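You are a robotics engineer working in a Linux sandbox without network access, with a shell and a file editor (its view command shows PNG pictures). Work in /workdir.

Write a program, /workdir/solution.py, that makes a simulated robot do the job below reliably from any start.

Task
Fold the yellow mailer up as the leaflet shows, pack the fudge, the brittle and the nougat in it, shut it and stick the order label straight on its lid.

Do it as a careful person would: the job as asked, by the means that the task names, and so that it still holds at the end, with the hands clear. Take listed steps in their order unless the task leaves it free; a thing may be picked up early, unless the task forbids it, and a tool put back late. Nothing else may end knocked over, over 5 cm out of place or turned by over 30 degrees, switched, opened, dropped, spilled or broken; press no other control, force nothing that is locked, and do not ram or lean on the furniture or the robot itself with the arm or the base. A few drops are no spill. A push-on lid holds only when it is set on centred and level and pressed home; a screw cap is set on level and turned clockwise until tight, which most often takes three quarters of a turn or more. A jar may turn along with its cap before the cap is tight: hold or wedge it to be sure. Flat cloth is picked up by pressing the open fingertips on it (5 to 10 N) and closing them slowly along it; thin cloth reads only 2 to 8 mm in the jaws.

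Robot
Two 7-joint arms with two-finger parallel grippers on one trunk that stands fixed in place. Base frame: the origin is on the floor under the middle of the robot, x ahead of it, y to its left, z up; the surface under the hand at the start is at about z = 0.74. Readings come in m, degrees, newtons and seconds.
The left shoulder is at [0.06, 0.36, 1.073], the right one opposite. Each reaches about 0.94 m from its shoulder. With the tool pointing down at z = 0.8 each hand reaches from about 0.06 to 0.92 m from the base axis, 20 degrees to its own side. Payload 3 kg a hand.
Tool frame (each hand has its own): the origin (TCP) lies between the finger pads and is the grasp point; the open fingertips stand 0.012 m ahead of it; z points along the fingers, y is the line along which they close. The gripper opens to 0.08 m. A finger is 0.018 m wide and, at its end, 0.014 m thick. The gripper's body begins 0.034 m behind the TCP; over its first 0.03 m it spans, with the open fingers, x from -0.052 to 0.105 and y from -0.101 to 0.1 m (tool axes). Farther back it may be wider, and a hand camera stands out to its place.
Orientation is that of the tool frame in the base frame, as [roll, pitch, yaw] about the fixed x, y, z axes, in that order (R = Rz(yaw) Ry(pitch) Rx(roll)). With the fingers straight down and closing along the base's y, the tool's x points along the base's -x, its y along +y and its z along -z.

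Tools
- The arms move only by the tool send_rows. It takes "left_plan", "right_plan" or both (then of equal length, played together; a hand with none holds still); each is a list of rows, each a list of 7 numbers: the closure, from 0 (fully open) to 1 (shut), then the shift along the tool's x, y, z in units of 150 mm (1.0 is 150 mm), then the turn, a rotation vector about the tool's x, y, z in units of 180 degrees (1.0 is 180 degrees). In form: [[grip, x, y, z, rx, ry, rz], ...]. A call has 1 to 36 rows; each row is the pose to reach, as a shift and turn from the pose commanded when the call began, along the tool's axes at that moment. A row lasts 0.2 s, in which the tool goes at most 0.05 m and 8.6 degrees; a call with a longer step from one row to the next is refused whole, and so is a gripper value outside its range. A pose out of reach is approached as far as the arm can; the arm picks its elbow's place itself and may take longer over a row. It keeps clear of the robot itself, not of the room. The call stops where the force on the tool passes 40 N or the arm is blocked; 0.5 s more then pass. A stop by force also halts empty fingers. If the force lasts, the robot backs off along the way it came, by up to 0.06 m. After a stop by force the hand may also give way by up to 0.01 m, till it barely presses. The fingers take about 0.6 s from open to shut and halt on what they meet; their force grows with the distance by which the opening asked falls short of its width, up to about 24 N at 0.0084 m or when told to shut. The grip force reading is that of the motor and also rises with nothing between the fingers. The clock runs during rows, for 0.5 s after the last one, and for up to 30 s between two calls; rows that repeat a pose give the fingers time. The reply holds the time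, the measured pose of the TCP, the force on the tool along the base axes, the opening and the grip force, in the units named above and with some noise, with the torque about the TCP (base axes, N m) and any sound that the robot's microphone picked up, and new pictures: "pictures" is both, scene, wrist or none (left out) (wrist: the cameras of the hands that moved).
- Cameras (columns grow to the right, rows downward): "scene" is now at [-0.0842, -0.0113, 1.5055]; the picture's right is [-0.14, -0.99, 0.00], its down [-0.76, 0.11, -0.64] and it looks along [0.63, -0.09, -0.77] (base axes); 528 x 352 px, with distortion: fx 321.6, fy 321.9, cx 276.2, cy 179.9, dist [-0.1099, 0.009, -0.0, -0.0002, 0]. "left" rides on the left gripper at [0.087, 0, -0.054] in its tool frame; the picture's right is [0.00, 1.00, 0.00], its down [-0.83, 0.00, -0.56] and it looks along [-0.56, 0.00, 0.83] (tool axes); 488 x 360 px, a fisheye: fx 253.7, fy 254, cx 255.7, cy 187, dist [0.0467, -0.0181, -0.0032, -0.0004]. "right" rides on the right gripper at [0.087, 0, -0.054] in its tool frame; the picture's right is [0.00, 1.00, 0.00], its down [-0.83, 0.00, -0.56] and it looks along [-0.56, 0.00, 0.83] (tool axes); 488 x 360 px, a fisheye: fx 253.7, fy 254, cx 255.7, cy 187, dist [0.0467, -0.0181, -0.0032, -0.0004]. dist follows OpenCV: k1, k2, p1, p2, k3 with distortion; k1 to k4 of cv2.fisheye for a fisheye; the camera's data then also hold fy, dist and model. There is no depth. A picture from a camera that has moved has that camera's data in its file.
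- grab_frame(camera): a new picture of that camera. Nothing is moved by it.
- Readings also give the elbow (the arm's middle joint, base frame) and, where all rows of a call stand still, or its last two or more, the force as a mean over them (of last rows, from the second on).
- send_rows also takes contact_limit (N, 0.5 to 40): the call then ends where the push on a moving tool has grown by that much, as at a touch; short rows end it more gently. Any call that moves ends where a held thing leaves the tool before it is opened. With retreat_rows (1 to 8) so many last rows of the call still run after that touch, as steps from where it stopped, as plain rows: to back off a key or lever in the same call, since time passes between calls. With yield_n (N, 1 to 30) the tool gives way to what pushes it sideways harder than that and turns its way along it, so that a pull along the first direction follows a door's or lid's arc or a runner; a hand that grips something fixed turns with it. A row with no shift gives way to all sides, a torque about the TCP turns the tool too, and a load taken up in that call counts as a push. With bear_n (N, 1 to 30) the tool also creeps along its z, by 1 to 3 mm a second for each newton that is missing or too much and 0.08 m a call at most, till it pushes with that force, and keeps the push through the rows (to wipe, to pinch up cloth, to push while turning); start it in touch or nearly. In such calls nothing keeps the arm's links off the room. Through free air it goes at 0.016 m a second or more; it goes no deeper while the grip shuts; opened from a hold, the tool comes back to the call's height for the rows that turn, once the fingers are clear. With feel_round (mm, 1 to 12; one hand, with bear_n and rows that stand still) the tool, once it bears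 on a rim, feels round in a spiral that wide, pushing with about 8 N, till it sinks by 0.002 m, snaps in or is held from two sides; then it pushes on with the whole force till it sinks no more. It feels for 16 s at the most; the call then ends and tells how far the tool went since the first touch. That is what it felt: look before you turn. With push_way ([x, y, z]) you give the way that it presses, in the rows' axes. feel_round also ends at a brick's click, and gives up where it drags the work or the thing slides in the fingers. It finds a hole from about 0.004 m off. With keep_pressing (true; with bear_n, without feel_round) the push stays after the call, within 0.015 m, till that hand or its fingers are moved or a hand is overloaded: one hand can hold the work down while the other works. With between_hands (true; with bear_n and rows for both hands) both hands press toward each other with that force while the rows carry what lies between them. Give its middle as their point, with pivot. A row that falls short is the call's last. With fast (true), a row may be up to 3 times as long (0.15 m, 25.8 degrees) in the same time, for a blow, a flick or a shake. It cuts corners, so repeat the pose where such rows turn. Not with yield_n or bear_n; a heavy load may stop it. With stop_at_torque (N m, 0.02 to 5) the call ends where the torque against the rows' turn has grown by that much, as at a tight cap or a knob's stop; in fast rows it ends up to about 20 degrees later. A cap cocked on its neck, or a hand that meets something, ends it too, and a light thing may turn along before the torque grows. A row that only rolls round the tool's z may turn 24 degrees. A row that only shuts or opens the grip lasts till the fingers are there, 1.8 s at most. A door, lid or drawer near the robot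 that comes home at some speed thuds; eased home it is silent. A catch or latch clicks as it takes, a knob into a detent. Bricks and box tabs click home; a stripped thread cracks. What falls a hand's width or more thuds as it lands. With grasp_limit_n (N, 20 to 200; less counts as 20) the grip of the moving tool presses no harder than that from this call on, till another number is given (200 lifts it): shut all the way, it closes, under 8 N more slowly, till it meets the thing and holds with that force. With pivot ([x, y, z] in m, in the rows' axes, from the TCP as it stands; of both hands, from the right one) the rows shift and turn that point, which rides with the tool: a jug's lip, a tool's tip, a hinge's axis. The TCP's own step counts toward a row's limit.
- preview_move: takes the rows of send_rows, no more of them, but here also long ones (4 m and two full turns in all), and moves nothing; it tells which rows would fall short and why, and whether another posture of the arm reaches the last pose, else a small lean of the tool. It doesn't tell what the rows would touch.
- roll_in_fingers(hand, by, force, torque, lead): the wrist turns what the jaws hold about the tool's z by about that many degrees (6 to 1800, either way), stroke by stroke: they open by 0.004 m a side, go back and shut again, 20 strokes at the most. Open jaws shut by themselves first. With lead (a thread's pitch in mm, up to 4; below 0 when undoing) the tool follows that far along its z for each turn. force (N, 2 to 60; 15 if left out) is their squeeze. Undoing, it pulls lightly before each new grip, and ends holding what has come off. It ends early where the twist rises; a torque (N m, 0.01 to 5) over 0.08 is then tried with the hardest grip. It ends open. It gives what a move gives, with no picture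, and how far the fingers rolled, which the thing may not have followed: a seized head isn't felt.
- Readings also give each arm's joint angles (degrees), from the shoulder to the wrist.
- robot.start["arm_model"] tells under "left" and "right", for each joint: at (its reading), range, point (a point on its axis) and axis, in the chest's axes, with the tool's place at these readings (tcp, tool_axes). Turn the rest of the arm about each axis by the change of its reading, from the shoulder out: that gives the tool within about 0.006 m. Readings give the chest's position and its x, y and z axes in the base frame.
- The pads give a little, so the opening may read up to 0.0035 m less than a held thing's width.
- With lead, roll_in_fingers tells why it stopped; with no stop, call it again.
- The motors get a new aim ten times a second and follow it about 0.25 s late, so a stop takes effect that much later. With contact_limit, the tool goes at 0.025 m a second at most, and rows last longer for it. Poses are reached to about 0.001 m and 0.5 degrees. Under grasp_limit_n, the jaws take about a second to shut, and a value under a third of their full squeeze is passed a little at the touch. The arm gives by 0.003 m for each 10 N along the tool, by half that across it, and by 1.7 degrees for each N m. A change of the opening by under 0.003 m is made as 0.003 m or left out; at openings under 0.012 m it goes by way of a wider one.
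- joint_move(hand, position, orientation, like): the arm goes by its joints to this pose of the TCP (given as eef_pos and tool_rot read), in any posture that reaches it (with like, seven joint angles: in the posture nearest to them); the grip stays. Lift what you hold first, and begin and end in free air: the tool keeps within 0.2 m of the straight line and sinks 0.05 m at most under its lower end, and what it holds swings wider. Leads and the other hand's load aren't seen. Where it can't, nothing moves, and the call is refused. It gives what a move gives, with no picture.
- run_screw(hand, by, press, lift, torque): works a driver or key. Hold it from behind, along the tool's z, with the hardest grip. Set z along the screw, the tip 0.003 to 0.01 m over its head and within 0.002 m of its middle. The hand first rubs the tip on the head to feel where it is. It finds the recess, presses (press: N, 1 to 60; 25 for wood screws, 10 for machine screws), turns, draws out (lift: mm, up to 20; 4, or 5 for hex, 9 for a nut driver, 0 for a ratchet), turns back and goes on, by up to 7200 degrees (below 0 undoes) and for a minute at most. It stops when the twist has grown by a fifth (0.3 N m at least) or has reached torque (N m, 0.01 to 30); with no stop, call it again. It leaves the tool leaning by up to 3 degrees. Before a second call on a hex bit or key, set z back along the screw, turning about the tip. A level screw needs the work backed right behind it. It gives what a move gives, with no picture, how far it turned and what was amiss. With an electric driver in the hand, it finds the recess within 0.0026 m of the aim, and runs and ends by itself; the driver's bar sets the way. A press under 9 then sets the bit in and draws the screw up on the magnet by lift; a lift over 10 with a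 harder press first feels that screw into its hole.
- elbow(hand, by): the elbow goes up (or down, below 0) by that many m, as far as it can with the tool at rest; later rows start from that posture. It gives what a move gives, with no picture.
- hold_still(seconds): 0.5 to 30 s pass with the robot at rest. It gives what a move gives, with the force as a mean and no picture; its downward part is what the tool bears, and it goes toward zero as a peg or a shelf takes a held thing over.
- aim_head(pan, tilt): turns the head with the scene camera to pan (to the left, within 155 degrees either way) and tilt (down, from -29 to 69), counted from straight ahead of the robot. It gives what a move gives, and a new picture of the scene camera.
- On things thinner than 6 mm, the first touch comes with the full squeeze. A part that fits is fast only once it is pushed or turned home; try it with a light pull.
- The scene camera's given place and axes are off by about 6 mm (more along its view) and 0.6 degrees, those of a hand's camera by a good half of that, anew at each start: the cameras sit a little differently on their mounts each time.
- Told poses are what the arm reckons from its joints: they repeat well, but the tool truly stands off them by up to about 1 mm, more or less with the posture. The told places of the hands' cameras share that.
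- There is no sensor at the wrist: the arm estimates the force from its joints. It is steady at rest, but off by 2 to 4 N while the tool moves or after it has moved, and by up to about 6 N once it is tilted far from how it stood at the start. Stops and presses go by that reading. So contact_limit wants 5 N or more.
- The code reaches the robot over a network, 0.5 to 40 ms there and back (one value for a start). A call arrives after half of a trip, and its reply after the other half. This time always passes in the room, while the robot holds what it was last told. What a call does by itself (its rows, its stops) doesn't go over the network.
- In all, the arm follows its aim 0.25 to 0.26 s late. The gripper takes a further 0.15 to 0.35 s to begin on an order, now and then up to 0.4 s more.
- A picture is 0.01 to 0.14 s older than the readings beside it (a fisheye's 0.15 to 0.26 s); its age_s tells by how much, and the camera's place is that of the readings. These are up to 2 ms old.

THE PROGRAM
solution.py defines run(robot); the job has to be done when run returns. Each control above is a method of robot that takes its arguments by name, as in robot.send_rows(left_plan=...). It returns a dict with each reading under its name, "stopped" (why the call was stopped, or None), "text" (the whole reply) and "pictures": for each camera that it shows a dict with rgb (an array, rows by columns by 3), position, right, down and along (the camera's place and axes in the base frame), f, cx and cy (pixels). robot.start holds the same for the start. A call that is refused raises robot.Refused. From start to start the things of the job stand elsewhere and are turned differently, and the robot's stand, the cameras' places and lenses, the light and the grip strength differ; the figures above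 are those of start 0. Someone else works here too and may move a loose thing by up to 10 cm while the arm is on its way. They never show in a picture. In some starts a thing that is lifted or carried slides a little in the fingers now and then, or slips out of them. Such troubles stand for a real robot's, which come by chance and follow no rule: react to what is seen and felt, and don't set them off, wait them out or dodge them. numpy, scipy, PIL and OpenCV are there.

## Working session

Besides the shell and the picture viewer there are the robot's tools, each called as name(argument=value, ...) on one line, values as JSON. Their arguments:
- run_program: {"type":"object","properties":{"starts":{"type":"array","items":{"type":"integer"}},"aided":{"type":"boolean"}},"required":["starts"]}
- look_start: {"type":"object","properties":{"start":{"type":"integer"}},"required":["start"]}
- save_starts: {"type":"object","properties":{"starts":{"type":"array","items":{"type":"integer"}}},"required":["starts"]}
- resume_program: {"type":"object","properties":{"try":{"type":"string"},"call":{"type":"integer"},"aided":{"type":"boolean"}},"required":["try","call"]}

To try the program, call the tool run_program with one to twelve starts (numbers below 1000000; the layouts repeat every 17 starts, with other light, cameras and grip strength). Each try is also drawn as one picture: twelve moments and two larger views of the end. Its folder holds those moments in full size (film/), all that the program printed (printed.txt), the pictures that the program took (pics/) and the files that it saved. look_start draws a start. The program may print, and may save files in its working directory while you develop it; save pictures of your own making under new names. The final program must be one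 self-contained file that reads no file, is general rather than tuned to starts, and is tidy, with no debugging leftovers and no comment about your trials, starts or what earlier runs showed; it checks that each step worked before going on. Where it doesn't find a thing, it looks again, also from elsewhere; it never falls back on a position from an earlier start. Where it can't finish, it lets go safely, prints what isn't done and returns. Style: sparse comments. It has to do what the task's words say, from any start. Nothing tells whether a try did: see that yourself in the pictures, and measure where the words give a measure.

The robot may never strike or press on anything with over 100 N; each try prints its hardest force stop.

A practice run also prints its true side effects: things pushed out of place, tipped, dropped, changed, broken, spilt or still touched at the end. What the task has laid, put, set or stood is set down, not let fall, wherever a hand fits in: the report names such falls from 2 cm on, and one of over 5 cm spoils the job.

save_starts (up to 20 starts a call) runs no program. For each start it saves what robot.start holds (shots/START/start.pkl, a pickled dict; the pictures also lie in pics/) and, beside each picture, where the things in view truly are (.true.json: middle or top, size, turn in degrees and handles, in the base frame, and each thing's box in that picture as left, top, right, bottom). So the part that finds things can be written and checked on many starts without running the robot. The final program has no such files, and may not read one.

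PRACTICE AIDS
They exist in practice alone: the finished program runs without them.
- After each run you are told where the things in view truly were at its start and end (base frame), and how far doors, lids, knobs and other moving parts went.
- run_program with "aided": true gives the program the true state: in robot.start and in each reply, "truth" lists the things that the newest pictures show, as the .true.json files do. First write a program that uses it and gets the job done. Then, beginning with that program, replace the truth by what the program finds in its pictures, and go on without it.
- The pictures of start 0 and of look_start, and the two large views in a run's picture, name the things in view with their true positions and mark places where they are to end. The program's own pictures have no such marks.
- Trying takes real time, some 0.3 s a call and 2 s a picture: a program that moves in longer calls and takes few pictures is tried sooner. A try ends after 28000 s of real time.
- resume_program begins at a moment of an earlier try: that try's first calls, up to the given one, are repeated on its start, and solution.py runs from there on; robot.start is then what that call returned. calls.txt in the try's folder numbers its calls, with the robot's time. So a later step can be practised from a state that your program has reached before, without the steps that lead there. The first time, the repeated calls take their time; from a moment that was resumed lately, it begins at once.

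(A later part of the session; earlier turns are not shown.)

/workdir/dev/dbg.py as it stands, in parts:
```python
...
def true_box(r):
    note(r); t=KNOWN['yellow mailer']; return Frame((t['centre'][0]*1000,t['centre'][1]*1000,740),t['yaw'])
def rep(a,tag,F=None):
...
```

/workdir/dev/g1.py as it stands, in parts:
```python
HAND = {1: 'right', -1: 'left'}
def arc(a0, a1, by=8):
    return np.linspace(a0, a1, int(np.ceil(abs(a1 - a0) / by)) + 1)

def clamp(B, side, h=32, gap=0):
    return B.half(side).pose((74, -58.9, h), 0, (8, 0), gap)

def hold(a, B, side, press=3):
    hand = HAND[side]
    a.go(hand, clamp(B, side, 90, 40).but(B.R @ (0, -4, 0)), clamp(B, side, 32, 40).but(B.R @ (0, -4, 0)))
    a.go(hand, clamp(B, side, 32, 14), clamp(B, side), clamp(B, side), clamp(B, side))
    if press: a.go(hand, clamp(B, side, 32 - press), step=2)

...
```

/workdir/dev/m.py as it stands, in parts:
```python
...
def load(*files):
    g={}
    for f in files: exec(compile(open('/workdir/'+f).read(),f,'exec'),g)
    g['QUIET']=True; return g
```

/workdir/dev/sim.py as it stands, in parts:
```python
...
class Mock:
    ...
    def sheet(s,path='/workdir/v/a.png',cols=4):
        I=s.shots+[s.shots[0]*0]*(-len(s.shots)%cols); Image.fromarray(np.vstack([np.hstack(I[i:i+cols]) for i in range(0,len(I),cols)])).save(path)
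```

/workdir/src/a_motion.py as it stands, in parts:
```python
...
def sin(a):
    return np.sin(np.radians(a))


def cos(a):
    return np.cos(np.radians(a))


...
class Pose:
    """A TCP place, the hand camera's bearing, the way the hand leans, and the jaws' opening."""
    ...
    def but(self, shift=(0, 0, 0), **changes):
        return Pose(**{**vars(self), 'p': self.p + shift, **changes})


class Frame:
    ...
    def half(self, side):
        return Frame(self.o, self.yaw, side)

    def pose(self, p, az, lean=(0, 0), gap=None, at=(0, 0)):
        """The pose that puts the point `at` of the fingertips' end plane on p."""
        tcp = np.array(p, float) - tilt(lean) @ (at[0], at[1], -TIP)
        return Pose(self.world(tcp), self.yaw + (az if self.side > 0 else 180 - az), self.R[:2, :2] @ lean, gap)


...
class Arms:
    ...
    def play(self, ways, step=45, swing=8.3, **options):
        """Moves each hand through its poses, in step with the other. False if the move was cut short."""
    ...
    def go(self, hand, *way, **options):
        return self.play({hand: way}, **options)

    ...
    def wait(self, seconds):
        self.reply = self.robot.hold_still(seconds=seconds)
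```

```bash
cd /workdir; cat dev/sim.py; cat dev/t3.py dev/t4.py dev/f.sh; cat dev/o1.py | head -50
```

```text
"""Rough local stand-in for the robot and the mailer (development only)."""
import numpy as np, mujoco, pickle, cv2, copy
from scipy.spatial.transform import Rotation as Rot
from PIL import Image
S0=pickle.load(open('/workdir/shots/0/start.pkl','rb')); AM=S0['arm_model']
T=1.4
def V(a): return ' '.join(f'{x/1000:.5f}' for x in np.ravel(a))
def fk(h,q):
    a=AM[h]; R=np.eye(3); t=np.array([0,0,1.073]); P=[]; A=[]
    for i in range(7):
        p=np.array(a['point'][i]); ax=np.array(a['axis'][i]); ax=ax/np.linalg.norm(ax)
        P.append(R@p+t); A.append(R@ax)
        r=cv2.Rodrigues(ax*np.radians(q[i]-a['at'][i]))[0]; t=t+R@(p-r@p); R=R@r
    return R@np.array(a['tcp'])+t,R@np.array(a['tool_axes']).T,np.array(P),np.array(A)
def ik(h,q,p,R,n=2):
    lim=np.array(AM[h]['range'])
    for _ in range(n):
        p0,R0,P,A=fk(h,q); e=np.r_[p-p0,0.3*cv2.Rodrigues(R@R0.T)[0].ravel()]
        J=np.vstack([np.cross(A,p0-P).T,0.3*A.T]); Ji=J.T@np.linalg.inv(J@J.T+1e-5*np.eye(6))
        z=np.zeros(7); z[2]=-0.01*np.radians(q[2]); z+=0.1*np.radians(np.maximum(0,lim[:,0]+15-q)-np.maximum(0,q-lim[:,1]+15))
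        q=np.clip(q+np.clip(np.degrees(Ji@e+z-Ji@(J@z)),-8,8),lim[:,0],lim[:,1])
    return q,np.linalg.norm(e)
def caps(h,q):
    p,R,P,A=fk(h,q); z=R[:,2]; w=P[5]; f=-A[4]*np.sign(A[4]@(P[3]-w))*-1
    f=(P[3]-w); f=A[4]*np.sign(A[4]@f); s=A[5]*(1 if h=='left' else 1)*SIDE
    return [(P[0],P[2],65),(P[3]-A[3]*.05,P[3]+A[3]*.05,62),(w+f*.33,w+f*.21,58),(w+f*.2+s*.07,w+s*.085,32),(w-s*.01,w+s*.06,50),(w,p-z*.207,50),(p-z*.21,p-z*.135,47)]
SIDE=1
def prism(name,pts): return f'<mesh name="{name}" vertex="{V([[x,y,z] for x,y in pts for z in (-T,T)])}"/>'
EAR=[(95,62.5),(145,62.5),(149,65),(149,99),(124,114),(95,115.5)]
WING=[(87,120),(100,123),(112,132),(125,150),(135,168),(135,207),(87,224)]
FLAP=[(-81,232.7),(81,232.7),(81,266),(75,279),(62,285.5),(-62,285.5),(-75,279),(-81,266)]
def rect(u0,u1,v0,v1): return [(u0,v0),(u1,v0),(u1,v1),(u0,v1)]
def mir(P,su,sv): return [(su*u,sv*v) for u,v in P]
def panels():
    D={'floor':(None,None,None,rect(-98.3,98.3,-58.9,58.9),0),
       'front wall':('floor',(0,-58.9),(-1,0),rect(-94.9,94.9,-117.3,-58.9),190),
       'back wall':('floor',(0,58.9),(1,0),rect(-94.9,94.9,58.9,118.4),190),
       'lid':('back wall',(0,118.4),(1,0),rect(-87,87,118.4,232.7),174),
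       'tuck flap':('lid',(0,232.7),(1,0),FLAP,162)}
    for n,s in (('left',-1),('right',1)):
        ax=(0,-s)
        D[n+' front ear']=('front wall',(s*94.9,-89),ax,mir(EAR,s,-1),55)
        D[n+' back ear']=('back wall',(s*94.9,89),ax,mir(EAR,s,1),55)
        D[n+' lid wing']=('lid',(s*87,174),ax,mir(WING,s,1),104)
        D[n+' outer wall']=('floor',(s*98.3,0),ax,mir(rect(98.3,157.4,-60,60),s,1),120)
        D[n+' wall top']=(n+' outer wall',(s*157.4,0),ax,mir(rect(157.4,164.1,-56,56),s,1),112)
        D[n+' inner wall']=(n+' wall top',(s*164.1,0),ax,mir([(164.1,-56),(220.5,-53),(220.5,53),(164.1,56)],s,1),112)
    return D
D=panels()
def hand_xml(h,ct,ca):
    g=f'contype="{ct}" conaffinity="{ca}"'; x=''
    for s,n in ((1,'a'),(-1,'b')):
        x+=f'''<body name="{h}{n}" gravcomp="1"><joint name="{h}{n}" type="slide" axis="0 {s} 0" range="-0.0012 0.04" solreflimit=".003 1" solimplimit=".995 .9995 .001" damping="60" armature="0.1"/>
        <geom name="{h}.tip{n}" type="box" size="{V([8.75,7.25,9.25])}" pos="{V([0,s*7.25,2.75])}" {g} rgba=".15 .15 .15 1" mass=".02"/>
        <geom name="{h}.diag{n}" type="box" size="{V([8.75,3.5,11.75])}" pos="{V([0,s*15.9,-14.15])}" euler="{s*30} 0 0" {g} mass=".01"/>
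        <geom name="{h}.mount{n}" type="box" size="{V([11,7.5,10])}" pos="{V([0,s*18.5,-31.5])}" {g} mass=".01"/></body>'''
    return f'''<body name="{h}" gravcomp="1"><inertial pos="0.01 0 -0.05" mass="2" diaginertia=".02 .02 .02"/>
    {''.join(f'<joint name="{h}{i}" type="slide" axis="{a}" stiffness="{k}" damping="150"/>' for i,(a,k) in enumerate((("1 0 0",2200),("0 1 0",2200),("0 0 1",2500))))}
    <joint name="{h}r" type="ball" stiffness="34" damping="1.0"/>
    <geom name="{h}.body" type="mesh" mesh="body" {g}/><geom name="{h}.box" type="box" size="{V([16,18,27])}" pos="{V([-36,0,-72])}" {g} rgba=".2 .2 .2 1"/>
    <geom name="{h}.cam" type="box" size="{V([19,21,20])}" pos="{V([86,0,-55])}" {g} rgba=".2 .2 .2 1"/><geom name="{h}.bracket" type="box" size="{V([25,10,10])}" pos="{V([50,0,-80])}" {g} rgba=".2 .2 .2 1"/>{x}</body>'''
def build(centre,yaw,edge,sweets,feeder):
    def body(n):
        par,piv,ax,P,L=D[n]
        j='<freejoint name="floor"/>' if par is None else f'<joint name="{n}" pos="{V([*piv,0])}" axis="{ax[0]} {ax[1]} 0" range="-90 {141 if "t wall" in n or "k wall" in n else 175}" damping="{L*2e-5}" armature="2e-5" frictionloss="{L*1.2e-5}" solreflimit=".004 1" solimplimit=".99 .999 .001"/>'
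        at=f'pos="{centre[0]} {centre[1]} {0.74+T/1000}" euler="0 0 {yaw}"' if par is None else ''
        Q=np.array(P); shape=f'type="box" size="{V([*np.ptp(Q,axis=0)/2,T])}" pos="{V([*Q.mean(0),0])}"' if n in('front wall','back wall','lid','floor') else f'type="mesh" mesh="{n}"'
        return f'<body name="{n}" {at}>{j}<geom name="{n}" {shape} density="170" rgba=".9 .7 .1 1" contype="1" conaffinity="15"/>'+''.join(body(k) for k in D if D[k][0]==n)+'</body>'
    hull=[[sx*x,sy*y,z] for x,y,z in ((15,100,-34),(26,100,-50),(31,97,-75),(31,90,-100)) for sx in(1,-1) for sy in (1,-1)]
    arms=''.join(f'<body name="{h}c{i}" mocap="true"><geom name="{h}.arm{i}" type="capsule" size="{c[2]/1000} {np.linalg.norm(c[0]-c[1])/2}" contype="0" conaffinity="1" rgba=".85 .85 .9 1" group="{1 if i>2 else 2}"/></body>' for h in('left','right') for i,c in enumerate(caps(h,AM[h]['at'])))
    sw=''.join(f'<body name="{n}" pos="{p[0]} {p[1]} .7486" euler="0 0 {p[2]}"><freejoint/><geom name="{n}" type="box" size="{V([L/2,20,8.5])}" mass=".04" rgba="{c} 1" contype="1" conaffinity="15"/></body>' for (n,L,c),p in zip((('fudge',74,'.6 .1 .1'),('brittle',70,'.9 .4 .1'),('nougat',66,'.1 .5 .2')),sweets))
    ex=''.join(f'<exclude body1="{s} outer wall" body2="{s} inner wall"/><exclude body1="floor" body2="{s} inner wall"/><exclude body1="floor" body2="{s} wall top"/>' for s in('left','right'))
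    eq=''.join(f'<joint joint1="{s}a" joint2="{s}b" solref=".004 1" solimp=".99 .999 .001"/>' for s in('left','right'))
    ac=''.join(f'<position name="{h}{n}" joint="{h}{n}" kp="5700" forcerange="-24 24"/>' for h in('left','right') for n in 'ab')
    return f'''<mujoco><option timestep=".001" integrator="implicitfast" cone="elliptic" impratio="30" noslip_iterations="4"><flag multiccd="enable"/></option>
    <default><geom solref=".003 1" solimp=".995 .9995 .001" friction=".6" rgba=".8 .8 .8 1"/></default>
    <asset>{''.join(prism(n,D[n][3]) for n in D)}<mesh name="body" vertex="{V(hull)}"/></asset>
    <worldbody><geom name="table" type="box" size=".38 .7 .02" pos="{edge+.38} 0 .72" rgba=".3 .45 .65 1" contype="8" conaffinity="7"/>
    <geom name="feeder" type="box" size=".06 .059 .0375" pos="{feeder[0]} {feeder[1]} .7775" euler="0 0 {feeder[2]}" rgba=".1 .1 .1 1" contype="8" conaffinity="7"/>
    {body('floor')}{sw}{hand_xml('left',2,13)}{hand_xml('right',4,11)}{arms}</worldbody><contact>{ex}</contact><equality>{eq}</equality><actuator>{ac}</actuator></mujoco>'''
class Refused(Exception): pass
class Mock:
    Refused=Refused
    def __init__(s,centre=(0.55,0.1),yaw=180,edge=0.33,sweets=((.45,.55,90),(.55,.55,90),(.65,.55,90)),feeder=(0.6,-0.45,-90),angles={},verbose=True):
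        s.m=m=mujoco.MjModel.from_xml_string(build(centre,yaw,edge,sweets,feeder)); s.d=mujoco.MjData(m); s.verbose=verbose
        s.J=[n for n in D if n!='floor']; s.jid=np.array([m.joint(n).id for n in s.J]); s.adr=m.jnt_qposadr[s.jid]
        s.k0=np.array([D[n][4] for n in s.J])*2.8e-3; s.mx=np.zeros(len(s.J)); s.rest=s.mx.copy(); s.lock={}
        for n,(a,mx) in angles.items():
            i=s.J.index(n); s.d.qpos[s.adr[i]]=np.radians(a); s.mx[i]=mx; s.rest[i]=max(0,.62*(mx-12)) if mx>0 else a
        s.q={h:np.array(AM[h]['at'],float) for h in('left','right')}; s.cmd={}; s.g={h:0. for h in s.q}; s.gn=dict(s.g); s.shots=[]
        for h in s.q:
            p,R=fk(h,s.q[h])[:2]; s.cmd[h]=(p,Rot.from_matrix(R).as_matrix()); s.aim(h,*s.cmd[h]); a=m.joint(h+'0').qposadr[0]
            s.d.qpos[a:a+7]=m.qpos_spring[a:a+7]; s.d.qpos[a+7:a+9]=.04
        s.touch={}; s.gap=(9,''); s.ikerr=0; s.run(.3); s.start=s.reply()
    def aim(s,h,p,R,arm=True):
        a=s.m.joint(h+'0').qposadr[0]; s.m.qpos_spring[a:a+3]=p; s.m.qpos_spring[a+3:a+7]=Rot.from_matrix(R).as_quat()[[3,0,1,2]]
        if arm:
            s.q[h],e=ik(h,s.q[h],p,R); s.ikerr=max(getattr(s,'ikerr',0),e)
            for i,(a,b,r) in enumerate(caps(h,s.q[h])):
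                k=s.m.body(f'{h}c{i}').mocapid[0]; s.d.mocap_pos[k]=(a+b)/2; mujoco.mju_quatZ2Vec(s.d.mocap_quat[k],a-b)
    def tick(s):
        m,d=s.m,s.d; th=np.degrees(d.qpos[s.adr]); s.mx=np.maximum(s.mx,th); tg=.65*(th-12)
        s.rest=np.where(s.mx>12,np.maximum(np.maximum(s.rest,.8*tg),s.rest+(tg-s.rest)*.01/1.8),s.rest)
        m.jnt_stiffness[s.jid]=s.k0*np.clip(1-(s.mx-20)/75,.22,1); m.qpos_spring[s.adr]=np.radians(s.rest)
        for n in('left','right'):
            I=[s.J.index(n+k) for k in(' outer wall',' wall top',' inner wall')]
            if abs(th[I[0]]-90)<4 and abs(th[I].sum()-270)<5 and abs(th[I[1]]-90)<30: s.lock[n]=1
            if n in s.lock: m.jnt_stiffness[s.jid[I]]=8; m.qpos_spring[s.adr[I]]=np.pi/2; m.dof_damping[m.jnt_dofadr[s.jid[I]]]=.05
            s.gn[n]+=np.clip(s.g[n]-s.gn[n],-.017,.017)
            for f in 'ab': d.actuator(n+f).ctrl=.04*(1-s.gn[n])-(.005 if s.gn[n]>.999 else 0)
        mujoco.mj_step(m,d,10)
    def look(s):
        m,d=s.m,s.d; f=np.zeros(6); F={h:np.zeros(3) for h in s.q}
        for i in range(d.ncon):
            a,b=m.geom(d.contact.geom1[i]).name,m.geom(d.contact.geom2[i]).name
            if '.' in a or '.' in b:
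                mujoco.mj_contactForce(m,d,i,f); w=d.contact.frame[i].reshape(3,3).T@f[:3]
                for n,sg in((a,-1),(b,1)):
                    if '.' in n and 'arm' not in n: F[n.split('.')[0]]+=sg*w
                if '.' not in a: a,b=b,a
                k=a[0].upper()+a[a.index('.'):]+'>'+b; s.touch[k]=max(s.touch.get(k,0),f[0])
        s.F=F; return max(np.linalg.norm(x) for x in F.values())
    def clearance(s):
        for a in('body','box','cam','arm2','arm3','arm4','arm5','arm6'):
            for b in('body','box','cam','arm2','arm3','arm4','arm5','arm6'):
                x=mujoco.mj_geomDistance(s.m,s.d,s.m.geom('left.'+a).id,s.m.geom('right.'+b).id,.06,None)
                if x!=0 and x<s.gap[0]: s.gap=(x,a+'/'+b)
    def run(s,t):
        for _ in range(int(t*100)): s.tick()
        s.look()
    def pose(s,h): return s.d.body(h).xpos.copy(),s.d.body(h).xmat.reshape(3,3).copy()
    def reply(s,stopped=None):
        r={'stopped':stopped,'text':'','time_s':round(s.d.time,1),'pictures':{}}
        for h in s.q:
            p,R=s.pose(h); gap=s.d.joint(h+'a').qpos[0]*2
            r.update({h+'_eef_pos':p.tolist(),h+'_tool_rot':Rot.from_matrix(R).as_euler('xyz',degrees=True).tolist(),h+'_contact_force':s.F[h].tolist(),h+'_finger_gap':max(0,round(gap,4)),h+'_grip_force':abs(s.d.actuator(h+'a').force[0]),h+'_joint angles':np.round(s.q[h]).tolist()})
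        def th(n,name):
            b=s.d.body(n); R=b.xmat.reshape(3,3)
            return {'name':name,'centre':np.round(b.xpos,4).tolist(),'yaw':round(np.degrees(np.arctan2(R[1,0],R[0,0])),1),'tilt':round(np.degrees(np.arccos(min(1,R[2,2]))))}
        r['truth']=[th('floor','yellow mailer')]+[th(n,n) for n in('fudge','brittle','nougat')]+[{'name':'yellow mailer '+n,'now':round(np.degrees(s.d.qpos[a]),1)} for n,a in zip(s.J,s.adr)]
        return r
    def notes(s):
        t=' '.join(f'{k}:{v:.1f}' for k,v in s.touch.items() if '.tip' not in k or 'table' in k or 'feeder' in k or v>8)
        if s.gap[0]<.03: t+=f' GAP {s.gap[0]*1000:.0f} {s.gap[1]}'
        if s.ikerr>.004: t+=f' IK {s.ikerr*1000:.0f}'
        s.touch={}; s.gap=(9,''); s.ikerr=0; return t
    def send_rows(s,left_plan=None,right_plan=None,fast=False,**kw):
        P={}
        for h,rows in(('left',left_plan),('right',right_plan)):
            if rows:
                p,R=s.cmd[h]; P[h]=[(p,R,s.g[h])]+[(p+R@np.array(r[1:4])*.15,R@Rot.from_rotvec(np.array(r[4:])*np.pi).as_matrix(),r[0]) for r in rows]
        n=len(next(iter(P.values())))-1; stopped=None
        for i in range(n):
            dr={h:cv2.Rodrigues(P[h][i][1].T@P[h][i+1][1])[0] for h in P}
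            for h in P:
                if np.linalg.norm(P[h][i][0]-P[h][i+1][0])>.0501*(3 if fast else 1) or np.linalg.norm(dr[h])>.1505*(3 if fast else 1) and np.linalg.norm(dr[h][:2])>1e-3: raise Refused('long row')
            for k in range(1,21):
                for h in P:
                    s.g[h]=P[h][i][2] if k<20 else P[h][i+1][2]
                    s.cmd[h]=(P[h][i][0]+(P[h][i+1][0]-P[h][i][0])*k/20,P[h][i][1]@cv2.Rodrigues(dr[h]*k/20)[0]); s.aim(h,*s.cmd[h],arm=k%4==0)
                s.tick()
                if k%4==0 and s.look()>40: stopped='force'; break
            s.clearance()
            if stopped: break
        if stopped:
            for h in s.q: s.cmd[h]=s.pose(h); s.aim(h,*s.cmd[h])
        s.run(.5); return s.reply(stopped)
    def hold_still(s,seconds): s.run(seconds); return s.reply()
    def preview_move(s,**k): return {'text':'every row is in reach'}
    def shot(s,tag='',az=-60,el=25,dist=.75,at=(0,0,.05),size=(400,300),arms=False):
        m,d=s.m,s.d; R=d.body('floor').xmat.reshape(3,3); a=np.arctan2(R[1,0],R[0,0]); c=d.body('floor').xpos+Rot.from_euler('z',a).apply(at); a+=np.radians(az); e=np.radians(el)
        f=-np.array([np.cos(a)*np.cos(e),np.sin(a)*np.cos(e),np.sin(e)]); r=np.cross(f,[0,0,1]); r/=np.linalg.norm(r); dn=np.cross(f,r); W,H=size
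        x,y=np.meshgrid((np.arange(W)-W/2)/W*.6,(np.arange(H)-H/2)/W*.6); v=(f+x[...,None]*r+y[...,None]*dn).reshape(-1,3); v/=np.linalg.norm(v,axis=1)[:,None]
        gid=np.zeros(W*H,np.int32); ds=np.zeros(W*H); nr=np.zeros(W*H*3)
        mujoco.mj_multiRay(m,d,c-f*dist,v.ravel(),np.array([1,1,arms,0,0,0],np.uint8),1,-1,gid,ds,nr,W*H,5.)
        nr=nr.reshape(-1,3); L=-f*.6+dn*-.6+r*.5; sh=.55+.45*np.abs(nr@L/np.linalg.norm(L)); im=np.where(gid[:,None]>=0,m.geom_rgba[gid,:3]*sh[:,None],1).reshape(H,W,3); g=gid.reshape(H,W)
        im[1:][g[1:]!=g[:-1]]*=.45; im[:,1:][g[:,1:]!=g[:,:-1]]*=.45
        im=(im*255).astype(np.uint8).copy(); cv2.putText(im,tag,(4,14),0,.5,(200,0,0),1); s.shots.append(im)
    def sheet(s,path='/workdir/v/a.png',cols=4):
        I=s.shots+[s.shots[0]*0]*(-len(s.shots)%cols); Image.fromarray(np.vstack([np.hstack(I[i:i+cols]) for i in range(0,len(I),cols)])).save(path)
from m import *
import sys
g=load('src/a_motion.py','dev/dbg.py','dev/g1.py'); bw=float(sys.argv[1]) if len(sys.argv)>1 else 92
r=Mock(centre=(.63,0),yaw=-172,feeder=(.5,-.376,-112),angles={'front wall':(88,148),'back wall':(bw,bw/.65+12),'lid':(11,29),'left front ear':(-24,0),'right front ear':(-24,0)}); r.view=dict(az=-60,el=50,dist=.7,at=(0.06,0,.07)); g['run'](r); r.shots=r.shots[-20:]; r.sheet(cols=5)
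from m import *
g=load('src/a_motion.py','dev/dbg.py','dev/f4.py','dev/g1.py')
r=Mock(centre=(.63,0),yaw=-172,feeder=(.5,-.376,-112),angles={'front wall':(88,148),'left front ear':(-20,0),'right front ear':(-20,0)}); r.view=dict(az=-10,el=30,dist=.9,at=(0,0,.07))
g.update(HOLD=4,SIDE=-1,VAR=(35,2),TOP=157); a=g['Arms'](r); g['back'](a,g['true_box'](a.reply),'right'); r.shots=r.shots[-10:]; r.sheet(cols=5)
#!/bin/bash
python $* | sed -E 's/[LR].tip[ab]>front wall:[0-9.]+//g; s/ g2.8\/24//; s/ L\[-7[0-9.,-]*\] F/ L/; s/ +/ /g' | cut -c1-250
from kin import *
g=load('src/a_motion.py','dev/dbg.py','dev/g1.py'); globals().update({k:v for k,v in g.items() if k[0]!='_'})
K=Kin(); G=Frame((620,0,740),-90); K.put('left',clamp(G,-1,26,3))
obst=['table','front wall','back wall','lid','right lid wing','right front ear','right outer wall','right inner wall','floor','left.body','left.box']
def clear(x,t,fe):
    r,h,az,out,fore,gap=x; res=[]
    for bw in (86,92):
        K.angles(fw=90,bw=bw,l=7,rbe=t,rfe=fe); K.put('right',ear_pose(G,-1,t,r,h,az,(out,fore),gap))
        res+=K.dist(parts('right'),obst)+[(d+6,a,b) for d,a,b in K.dist(parts('right','body box cam'),['right back ear'])]
    return sorted(res)
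for fe in (0,82):
  for t in (-32,0,30,60,100,140):
    top=lambda r: np.interp(r,(29,54),(56.5,41.5))
    f=lambda x: -min(clear(x,t,fe)[0][0],14)+2*max(0,x[1]+9-top(x[0]))+0.01*(abs(x[3])+abs(x[4]))
    o=differential_evolution(f,[(30,50),(14,42),(-110,30) if t>20 else (-40,30),(0,45),(-25,10),(20,78)],maxiter=25,popsize=8,seed=1,polish=False)
    print(fe,t,np.round(o.x).tolist(),clear(o.x,t,fe)[:2])
```

```bash
cd /workdir; cat dev/m.py; cat > dev/h1.py <<'E'
def on_lid(l, s, n=0):
    """(v, h) of the point s along the lid and n off its inner face; l is 0 with the lid upright and 90 with it shut."""
    return np.array([58.9 - s * sin(l) - n * cos(l), 60.9 + s * cos(l) - n * sin(l)])

def on_flap(l, f, r, n=0):
    return on_lid(l, 114.3 + r * cos(f) - n * sin(f), r * sin(f) + n * cos(f))

def bend_flap(a, B, side):
    S, hand = B.half(side), HAND[side]
    at = lambda l, f, gap=0, r=34: S.pose((40, *on_flap(l, f, r)), 0, (0, -l - f), gap)
    a.go(hand, at(8, -8, 70, 75).but(S.R @ (120, 0, 0)), at(8, -8, 70, 75), at(8, -8, 70)); rep(a, 'over flap!')
    a.go(hand, at(8, -8, 20), *[at(8, -8)] * 3); rep(a, 'pinched!')
    a.go(hand, *[at(8 - 58 * t, -8 + 118 * t) for t in np.linspace(0, 1, 14)]); rep(a, 'bent!')
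    a.wait(3)
    a.go(hand, at(-40, 90), at(-28, 68), *[at(-28, 68, 50)] * 3, at(-28, 68, 50, 85)); rep(a, 'off!')

def wing(a, B, side, l=-20):
    S, hand = B.half(side), HAND[side]
    def at(u, n, gap, finger=0, s=44):
        return S.pose((u, *on_lid(l, s, n)), 0, (66, 0), gap, at=(0, finger * gap / 2))
    a.go(hand, at(190, -30, 70, 1).but((0, 0, 60)), at(170, -30, 70, 1), at(114, -30, 70, 1)); rep(a, 'behind!')
    a.go(hand, at(114, 0, 70, 1), at(113, 12, 70, 1), step=8); rep(a, 'w1!')
    a.go(hand, at(105, 24, 70, 1), at(95, 28, 70, 1), at(82, 28, 70, 1), step=6); rep(a, 'w2!')
    a.wait(2)
    a.go(hand, at(145, 28, 70, 1), at(145, 18, 70, -1)); rep(a, 'back!')
    a.go(hand, at(100, 20, 70, -1), at(58, 18, 70, -1), step=8); rep(a, 'w3!')
    a.go(hand, *[at(58, 14, g, -1) for g in (55, 40, 25, 16, 16, 16)]); rep(a, 'w4!')
    a.wait(3)
    a.go(hand, *[at(58, 16, 50, -1)] * 3, at(160, 16, 50, -1), at(190, 0, 50).but((0, 0, 60))); rep(a, 'out!')
E
cat > dev/t5.py <<'E'
from m import *
import sys
g=load('src/a_motion.py','dev/dbg.py','dev/g1.py','dev/h1.py'); globals().update({k:v for k,v in g.items() if k[0]!='_'})
A={'front wall':(89,150),'back wall':(89,150),'lid':(8,25)}
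for s in('left','right'):
    for k in(' front ear',' back ear',' outer wall',' wall top',' inner wall'): A[s+k]=(90,135)
mode=sys.argv[1]
if mode!='flap': A['lid']=(float(sys.argv[2]),0); A['tuck flap']=(60,110)
if mode=='shut': A['left lid wing']=A['right lid wing']=(float(sys.argv[3]),float(sys.argv[3])/.62+12)
r=Mock(centre=(.52,0),yaw=-90,feeder=(.5,-.476,-112),angles=A); r.view=dict(az=-25,el=25,dist=.8,at=(0.03,0.03,.1))
a=Arms(r); B=true_box(a.reply)
a.play({'right':[Pose((520,-330,1000),-90)],'left':[clamp(B,-1,200,40).but((-50,60,0))]})
if mode=='flap': hold(a,B,-1); bend_flap(a,B,1)
if mode=='wing': hold(a,B,-1); wing(a,B,1)
if mode=='shut': hold(a,B,-1); shut(a,B,1)
r.sheet(cols=4)
E
cd dev; cat > g.sh <<'E'
#!/bin/bash
python $* | sed -E 's/[LR].tip[ab]>front wall:[0-9.]+//g; s/ g2.8\/24//; s/ L\[-7[0-9.,-]*\] F/ L/; s/ (lfe|rfe|lbe|rbe|low|row|lwt|rwt|liw|riw|fw)=(8[89]|9[01])//g; s/ +/ /g' | cut -c1-250
E
chmod +x g.sh; ./g.sh t5.py flap; ./g.sh t5.py wing -20
```

```text
import sys,warnings; sys.path.insert(0,'/workdir/dev')
import sim
from sim import Mock
def load(*files):
    g={}
    for f in files: exec(compile(open('/workdir/'+f).read(),f,'exec'),g)
    g['QUIET']=True; return g
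over flap! 9.0 bw=89 l=8 [520,0,741 y-90.0 t0] L[-0.0,-0.1,7.5] 
pinched! 10.3 bw=91 l=6 tf=-7 [520,0,742 y-90.1 t0] L[-0.0,-0.1,7.4] R.tipa>tuck flap:11.6 R.tipb>tuck flap:9.4
bent! 13.6 bw=84 l=-38 tf=106 [522,0,741 y-89.7 t0] L[0.7,1.9,7.4] R[40.0,107.7,162.4] F[-1.3,6.5,12.4] g3.0/24 R.tipa>tuck flap:25.5 R.tipb>tuck flap:20.6
off! 18.9 bw=84 l=2.5 tf=45 [521,-0,741 y-90.0 t0] L[0.8,1.9,7.6] R.tipa>tuck flap:17.4 R.tipb>tuck flap:16.7 R.body>tuck flap:0.9
behind! 9.8 bw=88 l=-20 tf=60 [520,0,741 y-90.0 t0] L[0.0,-0.0,7.5] R[125.1,67.1,96.9] F[0.0,0.0,0.0] g70.0/0 
w1! 11.5 fw=92 bw=91 l=-13 tf=61 rlw=5 [520,-0,743 y-90.2 t2] L[0.0,-0.5,7.5] R[124.3,28.9,111.2] F[0.7,1.2,-0.2] g70.2/1 
w2! 13.6 fw=92 bw=92 l=2.4 tf=62 rlw=12 [520,4,745 y-89.1 t2] L[-8.1,-2.8,8.8] R[104.3,14.7,119.0] F[15.6,7.2,5.5] g71.9/5 R.tipb>right lid wing:12.8 R.body>right lid wing:7.6
back! 16.9 bw=84 l=-20 tf=61 rlw=0.5 [519,1,741 y-90.1 t0] L[-1.6,-1.4,6.6] R[156.9,93.2,113.4] F[0.0,0.0,0.0] g70.0/0 R.body>right lid wing:12.4
w3! 19.8 bw=84 l=-29 tf=61 rlw=42 [529,12,741 y-81.8 t0] L[-6.2,-0.7,6.0] g5.1/24 R[96.2,71.3,115.4] F[8.0,0.8,5.1] g70.3/1 R.body>right lid wing:27.7
w4! 21.5 fw=92 bw=84 l=7 tf=61 rlw=10 [526,17,744 y-80.5 t2] L[-14.8,-7.6,6.9] g5.5/24 R[103.9,52.5,115.8] F[19.7,11.3,9.9] g20.4/13 R.body>right lid wing:42.1 R.tipb>right lid wing:45.8
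out! 26.6 bw=84 l=-20 tf=61 rlw=17 [518,2,742 y-89.9 t0] L[-1.4,-3.5,5.8] R[203.2,75.2,167.2] F[0.0,0.0,0.0] g50.0/0 R.body>right lid wing:20.0 R.tipb>right lid wing:17.9
```

View /workdir/v/a.png

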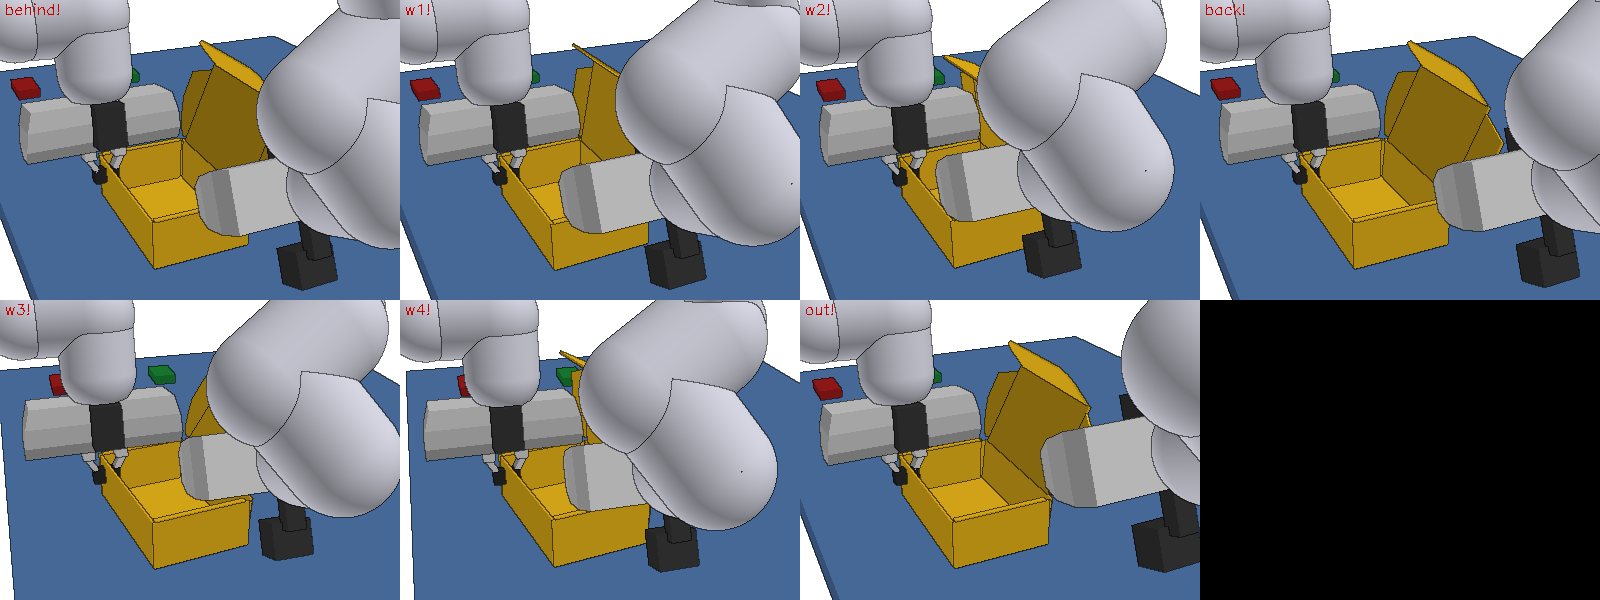

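```bash
cd /workdir; python - <<'E'
s=open('dev/h1.py').read()
s=s[:s.index('def bend_flap')]+'''def flap_grip(B, side, l, f, gap=0, r=30):
    return B.half(side).pose((45, *on_flap(l, f, r)), 0, (0, -l - f), gap)

def take_flap(a, B, side):
    hand, at = HAND[side], lambda gap, r=30: flap_grip(B, side, 0, 0, gap, r)
    a.go(hand, at(76, 75).but(B.half(side).R @ (120, -30, 0)), at(76, 75), at(76)); rep(a, 'over flap')
    a.go(hand, at(20), *[at(0)] * 3); rep(a, 'pinched!')

def drop_flap(a, B, side):
    hand, at = HAND[side], lambda gap, r=30: flap_grip(B, side, 0, 0, gap, r)
    a.go(hand, at(0), *[at(60)] * 3, at(60, 75), at(60, 75).but(B.half(side).R @ (150, -30, 0))); rep(a, 'dropped')

def wing(a, B, side):
    S, hand = B.half(side), HAND[side]
    take_flap(a, B, -side)
    a.go(HAND[-side], flap_grip(B, -side, 0, 0, 0, 27), step=1.5); rep(a, 'pressed')
    def at(t, r=31):
        off = 13.3 * abs(cos(t)) + 4.4 * abs(sin(t)) + 1.4
        az = np.interp(t, (90, 150), (0, -15))
        return S.pose((87 + r * cos(t) + off * sin(t), *on_lid(0, 60, r * sin(t) - off * cos(t))), az, (60 * cos(az), 60 * sin(az)), 0)
    start = at(0).but(S.R @ (0, 14, 0))
    a.go(hand, start.but(S.R @ (70, -60, 60)), start.but(S.R @ (50, 0, 10)), start); rep(a, 'behind!')
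    a.go(hand, *map(at, arc(0, 60, 6))); rep(a, 'w60!')
    a.go(hand, *map(at, arc(60, 150, 8))); rep(a, 'w150!')
    a.wait(4)
    a.go(hand, *map(at, arc(140, 70, 12)), at(70).but(S.R @ (70, -60, 60))); rep(a, 'out!')

def flap(a, B, side):
    S, hand = B.half(side), HAND[side]
    at = lambda l, f, gap=0, r=30: flap_grip(B, side, l, f, gap, r)
    a.go(hand, *[at(-35 * t, 112 * t) for t in np.linspace(0, 1, 14)]); rep(a, 'bent!')
    a.wait(3)
    a.go(hand, at(-25, 90), at(-12, 66), *[at(-12, 66, 44)] * 3, at(-12, 66, 44, 85)); rep(a, 'off!')
    def push(f, l=-12, r=36, gap=60):
        return S.pose((30, *on_flap(l, f, r, -1.4)), 0, (0, 0), gap, at=(0, -gap / 2 - np.interp(f + l, (80, 100), (14.5, 0))))
    a.go(hand, push(50).but((0, 0, 45)), push(50)); rep(a, 'on!')
    a.go(hand, *[push(f) for f in arc(50, 100, 6)]); rep(a, 'p100!')
    a.go(hand, *[push(f) for f in arc(100, 150, 6)]); rep(a, 'p150!')
    fold = lambda l, gap, s=76: S.pose((30, *on_lid(l, s, 2)), 0, (0, -l), gap)
    a.go(hand, fold(-5, 50), fold(0, 30), fold(0, 12), fold(0, 12), fold(0, 12), fold(0, 12)); rep(a, 'squeezed!')
    a.wait(3)
    a.go(hand, *[fold(l, 12) for l in arc(0, 42, 4)]); rep(a, 'tipped!')
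    a.go(hand, fold(30, 12), *[fold(30, 76)] * 4, fold(30, 76, 135)); rep(a, 'let go!')

def shut(a, B, side):
    S, hand = B.half(side), HAND[side]
    def at(l, s, gap=78):
        return S.pose((0, *on_lid(l, s, -1.4)), 0, (0, 0), gap, at=(0, gap / 2))
    a.go(hand, at(10, 110).but((0, 0, 40)), at(10, 95)); rep(a, 'behind!')
    for l0, l1 in ((10, 45), (45, 58), (58, 64), (64, 70), (70, 80)):
        a.go(hand, *[at(l, np.interp(l, (10, 45, 58, 70, 80), (95, 70, 43, 41, 50))) for l in arc(l0, l1, 3)[1:]]); rep(a, 'l%d!' % l1)
'''
open('dev/h1.py','w').write(s)
s=open('dev/t5.py').read()
s=s[:s.index("mode=sys")]+'''mode=sys.argv[1]; A['lid']=(-3,0)
if mode!='wing': A['left lid wing']=A['right lid wing']=(float(sys.argv[2]),float(sys.argv[2])/.62+12)
if mode=='shut': A['lid']=(18,42); A['tuck flap']=(float(sys.argv[3]),float(sys.argv[3])/.62+12)
r=Mock(centre=(.52,0),yaw=-90,feeder=(.5,-.476,-112),angles=A); r.view=dict(az=-25,el=25,dist=.8,at=(0.03,0.03,.1))
a=Arms(r); B=true_box(a.reply)
a.play({'right':[Pose((520,-330,1000),-90)],'left':[clamp(B,-1,260,40).but((-50,160,0))]})
if mode=='wing': r.view.update(az=-80); wing(a,B,1)
if mode=='flap': take_flap(a,B,1); flap(a,B,1)
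if mode=='shut': shut(a,B,1)
r.sheet(cols=4)
'''
open('dev/t5.py','w').write(s)
E
cd dev; ./g.sh t5.py wing; ./g.sh t5.py shut 85 98;  ./g.sh t5.py flap 85
```

```text
over flap 5.3 bw=89 l=-3.1 [520,-0,741 y-90.0 t0] 
pinched! 6.6 bw=91 l=-1.7 tf=0.7 [520,0,741 y-90.0 t0] 
pressed 7.5 bw=90 l=-2.1 tf=1.0 [519,-4,745 y-90.0 t2] L.tipa>tuck flap:15.2 L.tipb>tuck flap:13.2
behind! 10.4 bw=89 l=-2.4 tf=1.1 [519,-4,746 y-90.0 t3] R[124.1,88.6,127.0] F[0.0,0.0,0.0] g0.0/22 L.tipa>tuck flap:13.3 L.tipb>tuck flap:11.4
w60! 13.1 fw=87 bw=84 l=-6 tf=15 rlw=18 [476,6,771 y-92.6 t4] R[126.2,88.6,126.9] F[2.2,1.5,-0.1] g0.0/22 L.tipa>tuck flap:30.7 L.tipb>tuck flap:28.5 R.diaga>right lid wing:2.9 L.body>tuck flap:19.0
w150! 16.2 fw=87 bw=84 l=-6 tf=31 rlw=50 [439,35,801 y-93.9 t20] R[113.1,115.4,124.2] F[17.5,-2.1,-7.1] g0.0/22 L.body>tuck flap:24.6 L.tipa>tuck flap:30.7 L.tipb>tuck flap:22.0 R.tipa>right lid wing:18.8 R.diaga>right lid wing:1.4 R.mounta>right lid
out! 22.7 fw=87 bw=84 l=-6 tf=7 rlw=26 [504,2,758 y-90.0 t4] R[189.5,-10.6,187.0] F[0.0,0.0,0.0] g0.0/22 L.body>tuck flap:33.4 L.tipa>tuck flap:30.1 L.tipb>tuck flap:36.3 R.body>right lid wing:3.1 R.box>right lid wing:4.7 R.tipa>right lid wing:12.1 R
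behind! 5.7 bw=89 l=20 tf=98 llw=85 rlw=85 [520,-0,741 y-90.0 t0] R[-0.0,4.8,166.9] F[0.0,0.0,0.0] g78.0/0 
l45! 8.6 bw=91 l=42 tf=98 llw=87 rlw=87 [520,-0,741 y-90.0 t0] R[0.0,-28.1,124.4] F[0.0,0.7,2.1] g78.1/0 
l58! 10.1 bw=91 l=53 tf=103 llw=88 rlw=88 [519,-0,741 y-90.0 t0] R[0.0,-15.2,98.7] F[0.0,0.1,4.0] g78.1/0 
l64! 11.0 bw=91 l=59 tf=101 llw=88 rlw=88 [519,-0,741 y-90.0 t0] R[0.0,-16.7,94.4] F[0.0,-0.2,4.1] g78.0/0 
l70! 11.9 bw=91 l=63 tf=99 llw=88 rlw=88 [519,-0,741 y-90.0 t0] R[0.0,-17.5,91.4] F[0.0,0.1,7.5] g78.2/1 
l80! 13.2 fw=84 bw=91 l=75 tf=98 llw=88 rlw=88 [513,-0,741 y-90.0 t0] R[0.0,-21.1,83.9] F[0.0,1.5,1.9] g78.3/1 R.tipb>lid:9.0
over flap 5.3 bw=89 l=-3.0 llw=85 rlw=85 [520,0,741 y-90.0 t0] 
pinched! 6.6 bw=91 l=-1.3 llw=85 rlw=85 [520,-0,741 y-90.0 t0] 
bent! 9.9 fw=87 bw=92 l=31 tf=43 llw=86 rlw=86 [639,1,742 y-89.4 t0] R[45.1,-37.0,164.8] F[-0.7,-0.6,-4.6] g1.7/24 R.tipa>tuck flap:18.0 R.tipb>tuck flap:16.2
off! 15.2 fw=86 bw=84 l=16 tf=20 llw=86 rlw=86 [677,0,741 y-90.2 t0] R.body>tuck flap:9.0 R.tipa>tuck flap:14.5 R.tipb>tuck flap:11.9
on! 17.3 fw=86 bw=84 l=16 tf=20 llw=86 rlw=86 [677,0,741 y-90.2 t0] 
p100! 19.8 fw=86 bw=84 l=16 tf=20 llw=86 rlw=86 [677,0,741 y-90.2 t0] R[30.3,-71.6,187.6] F[0.0,0.0,0.0] g60.0/0 
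p150! 22.3 fw=86 bw=84 l=38 tf=48 llw=86 rlw=86 [682,0,763 y-90.2 t22] R[30.4,-74.4,160.5] F[0.0,-0.8,3.6] g60.0/0 R.body>tuck flap:1.9
squeezed! 24.0 fw=86 bw=84 l=22 tf=65 llw=86 rlw=86 [677,0,745 y-90.2 t4] R[30.4,-100.5,149.7] F[-0.1,-0.7,1.5] g12.0/0 R.body>tuck flap:2.0
tipped! 29.9 fw=86 bw=84 l=17 tf=35 llw=86 rlw=86 [677,0,741 y-90.2 t0] R[30.7,-158.5,125.1] F[0.0,0.0,0.0] g12.0/0 R.body>tuck flap:0.8
let go! 32.0 fw=86 bw=84 l=17 tf=35 llw=86 rlw=86 [677,0,741 y-90.2 t0] R[30.7,-173.3,187.4] F[0.0,0.0,0.0] g76.0/0 
```

```bash
cd /workdir; python - <<'E'
s=open('dev/h1.py').read()
i=s.index('def wing'); j=s.index('def flap(')
s=s[:i]+'''def wing(a, B, side):
    S, hand = B.half(side), HAND[side]
    def held(t, gap=0, out=0):
        r = 27 + out
        return S.pose((87 + r * cos(t), *on_lid(0, 78 + out, r * sin(t))), -t, (42 * cos(t), -42 * sin(t)), gap)
    a.go(hand, held(0, 70, 70).but(S.R @ (20, -60, 0)), held(0, 70, 50), held(0, 70)); rep(a, 'astride!')
    a.go(hand, held(0, 20), *[held(0)] * 3); rep(a, 'pinched!')
    a.go(hand, *map(held, arc(0, 108, 6))); rep(a, 'turned!')
    a.wait(3)
    a.go(hand, *map(held, arc(100, 64, 9)), *[held(64, 40)] * 3, held(64, 40, 45)); rep(a, 'off!')
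    def push(u, n, gap):
        return S.pose((u, *on_lid(0, 56, n)), 0, (64, 0), gap, at=(0, -gap / 2))
    a.go(hand, push(170, 22, 70).but((0, 0, 50)), push(125, 22, 70)); rep(a, 'beside!')
    a.go(hand, push(90, 24, 70), step=8); rep(a, 'w90!')
    a.go(hand, push(59, 22, 70), step=8); rep(a, 'w130!')
    a.go(hand, *[push(59, np.interp(g, (17, 70), (15.6, 22)), g) for g in (55, 40, 25, 17, 17, 17)]); rep(a, 'squeezed!')
    a.wait(3)
    a.go(hand, *[push(59, 22, 50)] * 3, push(125, 22, 50), push(190, 22, 50).but((0, 0, 60))); rep(a, 'out!')

'''+s[j:]
open('dev/h1.py','w').write(s)
s=open('dev/t5.py').read()
s=s.replace("r.view.update(az=-80); wing","r.view.update(az=-100,el=35); hold(a,B,-1); wing").replace("take_flap(a,B,1)","hold(a,B,-1); take_flap(a,B,1)")
open('dev/t5.py','w').write(s)
E
sed -i 's/return B.half(side).pose((74, -58.9, h), 0, (8, 0), gap)/return B.half(side).pose((74, -58.9, h), 0, (LEAN, 0), gap)/; s/^HAND = .*/HAND = {1: "right", -1: "left"}; LEAN = 8/' dev/g1.py; sed -i 's/^a=Arms(r)/g["LEAN"]=20; a=Arms(r)/' dev/t5.py
cd dev; ./g.sh t5.py flap 85; cp ../v/a.png ../v/b.png; ./g.sh t5.py wing
```

```text
over flap 10.0 bw=84 l=-4.7 llw=128 rlw=85 [521,6,741 y-90.3 t0] L[0.9,2.0,12.2] L.body>left lid wing:2.7 L.tipa>left inner wall:30.4 L.diaga>left inner wall:4.7 L.mounta>left wall top:11.1 
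pinched! 11.3 fw=92 bw=86 l=2.5 tf=-0.7 llw=141 rlw=85 [521,6,743 y-90.2 t2] L[-0.5,0.9,12.5] L.body>left lid wing:4.1 R.tipb>tuck flap:14.2 R.tipa>tuck flap:11.3
bent! 14.6 bw=84 l=-23 tf=106 llw=86 rlw=85 [521,6,741 y-90.0 t0] L[0.9,2.6,12.0] R[50.6,83.8,168.7] F[-0.8,5.1,14.0] g2.8/24 R.tipa>tuck flap:28.2 R.tipb>tuck flap:26.0 L.body>left lid wing:6.5
off! 19.9 bw=84 l=-14 tf=61 llw=83 rlw=85 [520,5,741 y-90.7 t0] L[0.6,1.2,11.0] R.tipa>tuck flap:18.1 R.tipb>tuck flap:29.8 L.body>left lid wing:16.1 L.mounta>left wall top:2.4
on! 22.0 bw=84 l=-14 tf=71 llw=84 rlw=85 [520,5,741 y-90.7 t0] L[0.6,1.8,10.9] L.body>left lid wing:1.6
p100! 24.5 bw=84 l=-14 tf=103 llw=84 rlw=85 [520,5,741 y-90.6 t0] L[0.6,1.5,10.9] R[34.5,86.0,188.1] F[-0.0,0.7,1.3] g59.9/0 L.body>left lid wing:3.2
p150! 27.0 bw=84 l=-14 tf=83 llw=84 rlw=85 [520,5,741 y-90.6 t0] L[0.6,1.7,10.8] R[34.5,87.5,159.5] F[0.0,-0.4,1.1] g60.0/0 L.body>left lid wing:3.7 R.body>tuck flap:0.8
squeezed! 28.7 bw=84 l=-10 tf=98 llw=74 rlw=85 [512,1,744 y-94.9 t1] L[-0.3,-7.1,10.9] g4.3/24 R[27.6,70.9,149.3] F[4.0,8.8,0.6] g39.3/24 L.body>left lid wing:14.1 R.body>tuck flap:11.8 R.tipb>lid:27.2 L.mounta>left wall top:14.7 R.mounta>tuck flap:2
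tipped! 33.0 bw=87 l=-16 tf=114 llw=72 rlw=85 [504,-1,748 y-98.3 t4] L[1.1,-3.4,0.6] g5.2/24 R[22.7,69.3,149.1] F[-1.1,3.6,-0.8] g34.5/24 force R.tipb>lid:36.4 R.body>tuck flap:16.0 R.mounta>tuck flap:23.8 L.body>left lid wing:40.6 L.mounta>left wall
let go! 35.3 bw=84 l=-8 tf=64 llw=67 rlw=85 [515,8,742 y-90.2 t0] L[0.1,-0.5,0.3] R[38.8,-12.3,188.3] F[0.0,0.0,0.0] g76.0/0 R.tipb>lid:27.0 R.mountb>lid:34.5 R.mounta>tuck flap:22.1 L.body>left lid wing:26.0 L.mounta>left wall top:30.6 R.body>tuck f
astride! 10.4 bw=87 l=-3.2 [521,3,741 y-90.1 t0] L[0.3,1.8,12.5] R[125.0,58.3,148.0] F[0.0,0.0,0.0] g70.0/0 L.mounta>left wall top:9.6 L.diaga>left inner wall:3.4 
pinched! 11.7 bw=91 l=-0.9 [521,3,741 y-90.1 t0] L[0.3,1.8,12.5] R[125.0,58.2,147.9] F[0.1,-0.2,-0.3] g2.8/24 R.tipb>right lid wing:23.5 R.tipa>right lid wing:22.7
turned! 20.1 bw=88 l=1.2 rlw=107 [521,2,741 y-90.3 t0] L[0.8,2.1,12.0] R[75.7,24.9,148.2] F[-2.3,-0.7,1.3] g2.8/24 R.tipa>right lid wing:24.8 R.tipb>right lid wing:22.3 L.mounta>left wall top:1.3 GAP -26 arm4/arm4 IK 10
off! 26.6 bw=89 l=-3.1 rlw=62 [521,2,741 y-90.3 t0] L[1.3,2.4,12.3] R[124.6,-13.4,193.0] F[0.0,0.0,0.0] g40.0/0 R.tipa>right lid wing:17.8 R.tipb>right lid wing:13.0 L.mounta>left wall top:3.9 GAP -21 arm4/arm4
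beside! 30.5 bw=89 l=-3.1 rlw=62 [521,2,741 y-90.3 t0] L[1.3,2.3,12.3] R[138.0,71.7,122.2] F[0.0,0.0,0.0] g70.0/0 L.mounta>left wall top:1.9
w90! 32.0 bw=87 l=-2.6 rlw=89 [521,2,741 y-90.3 t0] L[1.3,2.3,12.3] R[103.3,69.5,122.4] F[0.7,-0.1,0.3] g70.0/0 L.mounta>left wall top:1.2
w130! 33.3 bw=84 l=-2.8 rlw=79 [522,3,741 y-89.8 t0] L[1.3,2.6,12.3] R[73.3,69.8,122.3] F[0.4,-0.1,0.3] g70.0/0 L.mounta>left wall top:2.5 R.body>right lid wing:0.4
squeezed! 35.0 bw=89 l=-5 rlw=80 [522,3,741 y-89.9 t0] L[1.2,2.5,12.3] R[72.9,50.4,122.5] F[0.1,0.5,0.5] g38.8/24 R.body>right lid wing:1.0 L.mounta>left wall top:2.4 R.tipb>lid:23.5 R.mounta>right lid wing:23.5
out! 39.9 bw=84 l=-3.2 rlw=62 [522,3,741 y-89.8 t0] L[1.4,2.5,12.3] R[204.1,59.5,182.2] F[0.0,0.0,0.0] g50.0/0 R.tipb>lid:23.3 R.mounta>right lid wing:28.6 L.mounta>left wall top:4.3 R.body>right lid wing:4.1
```

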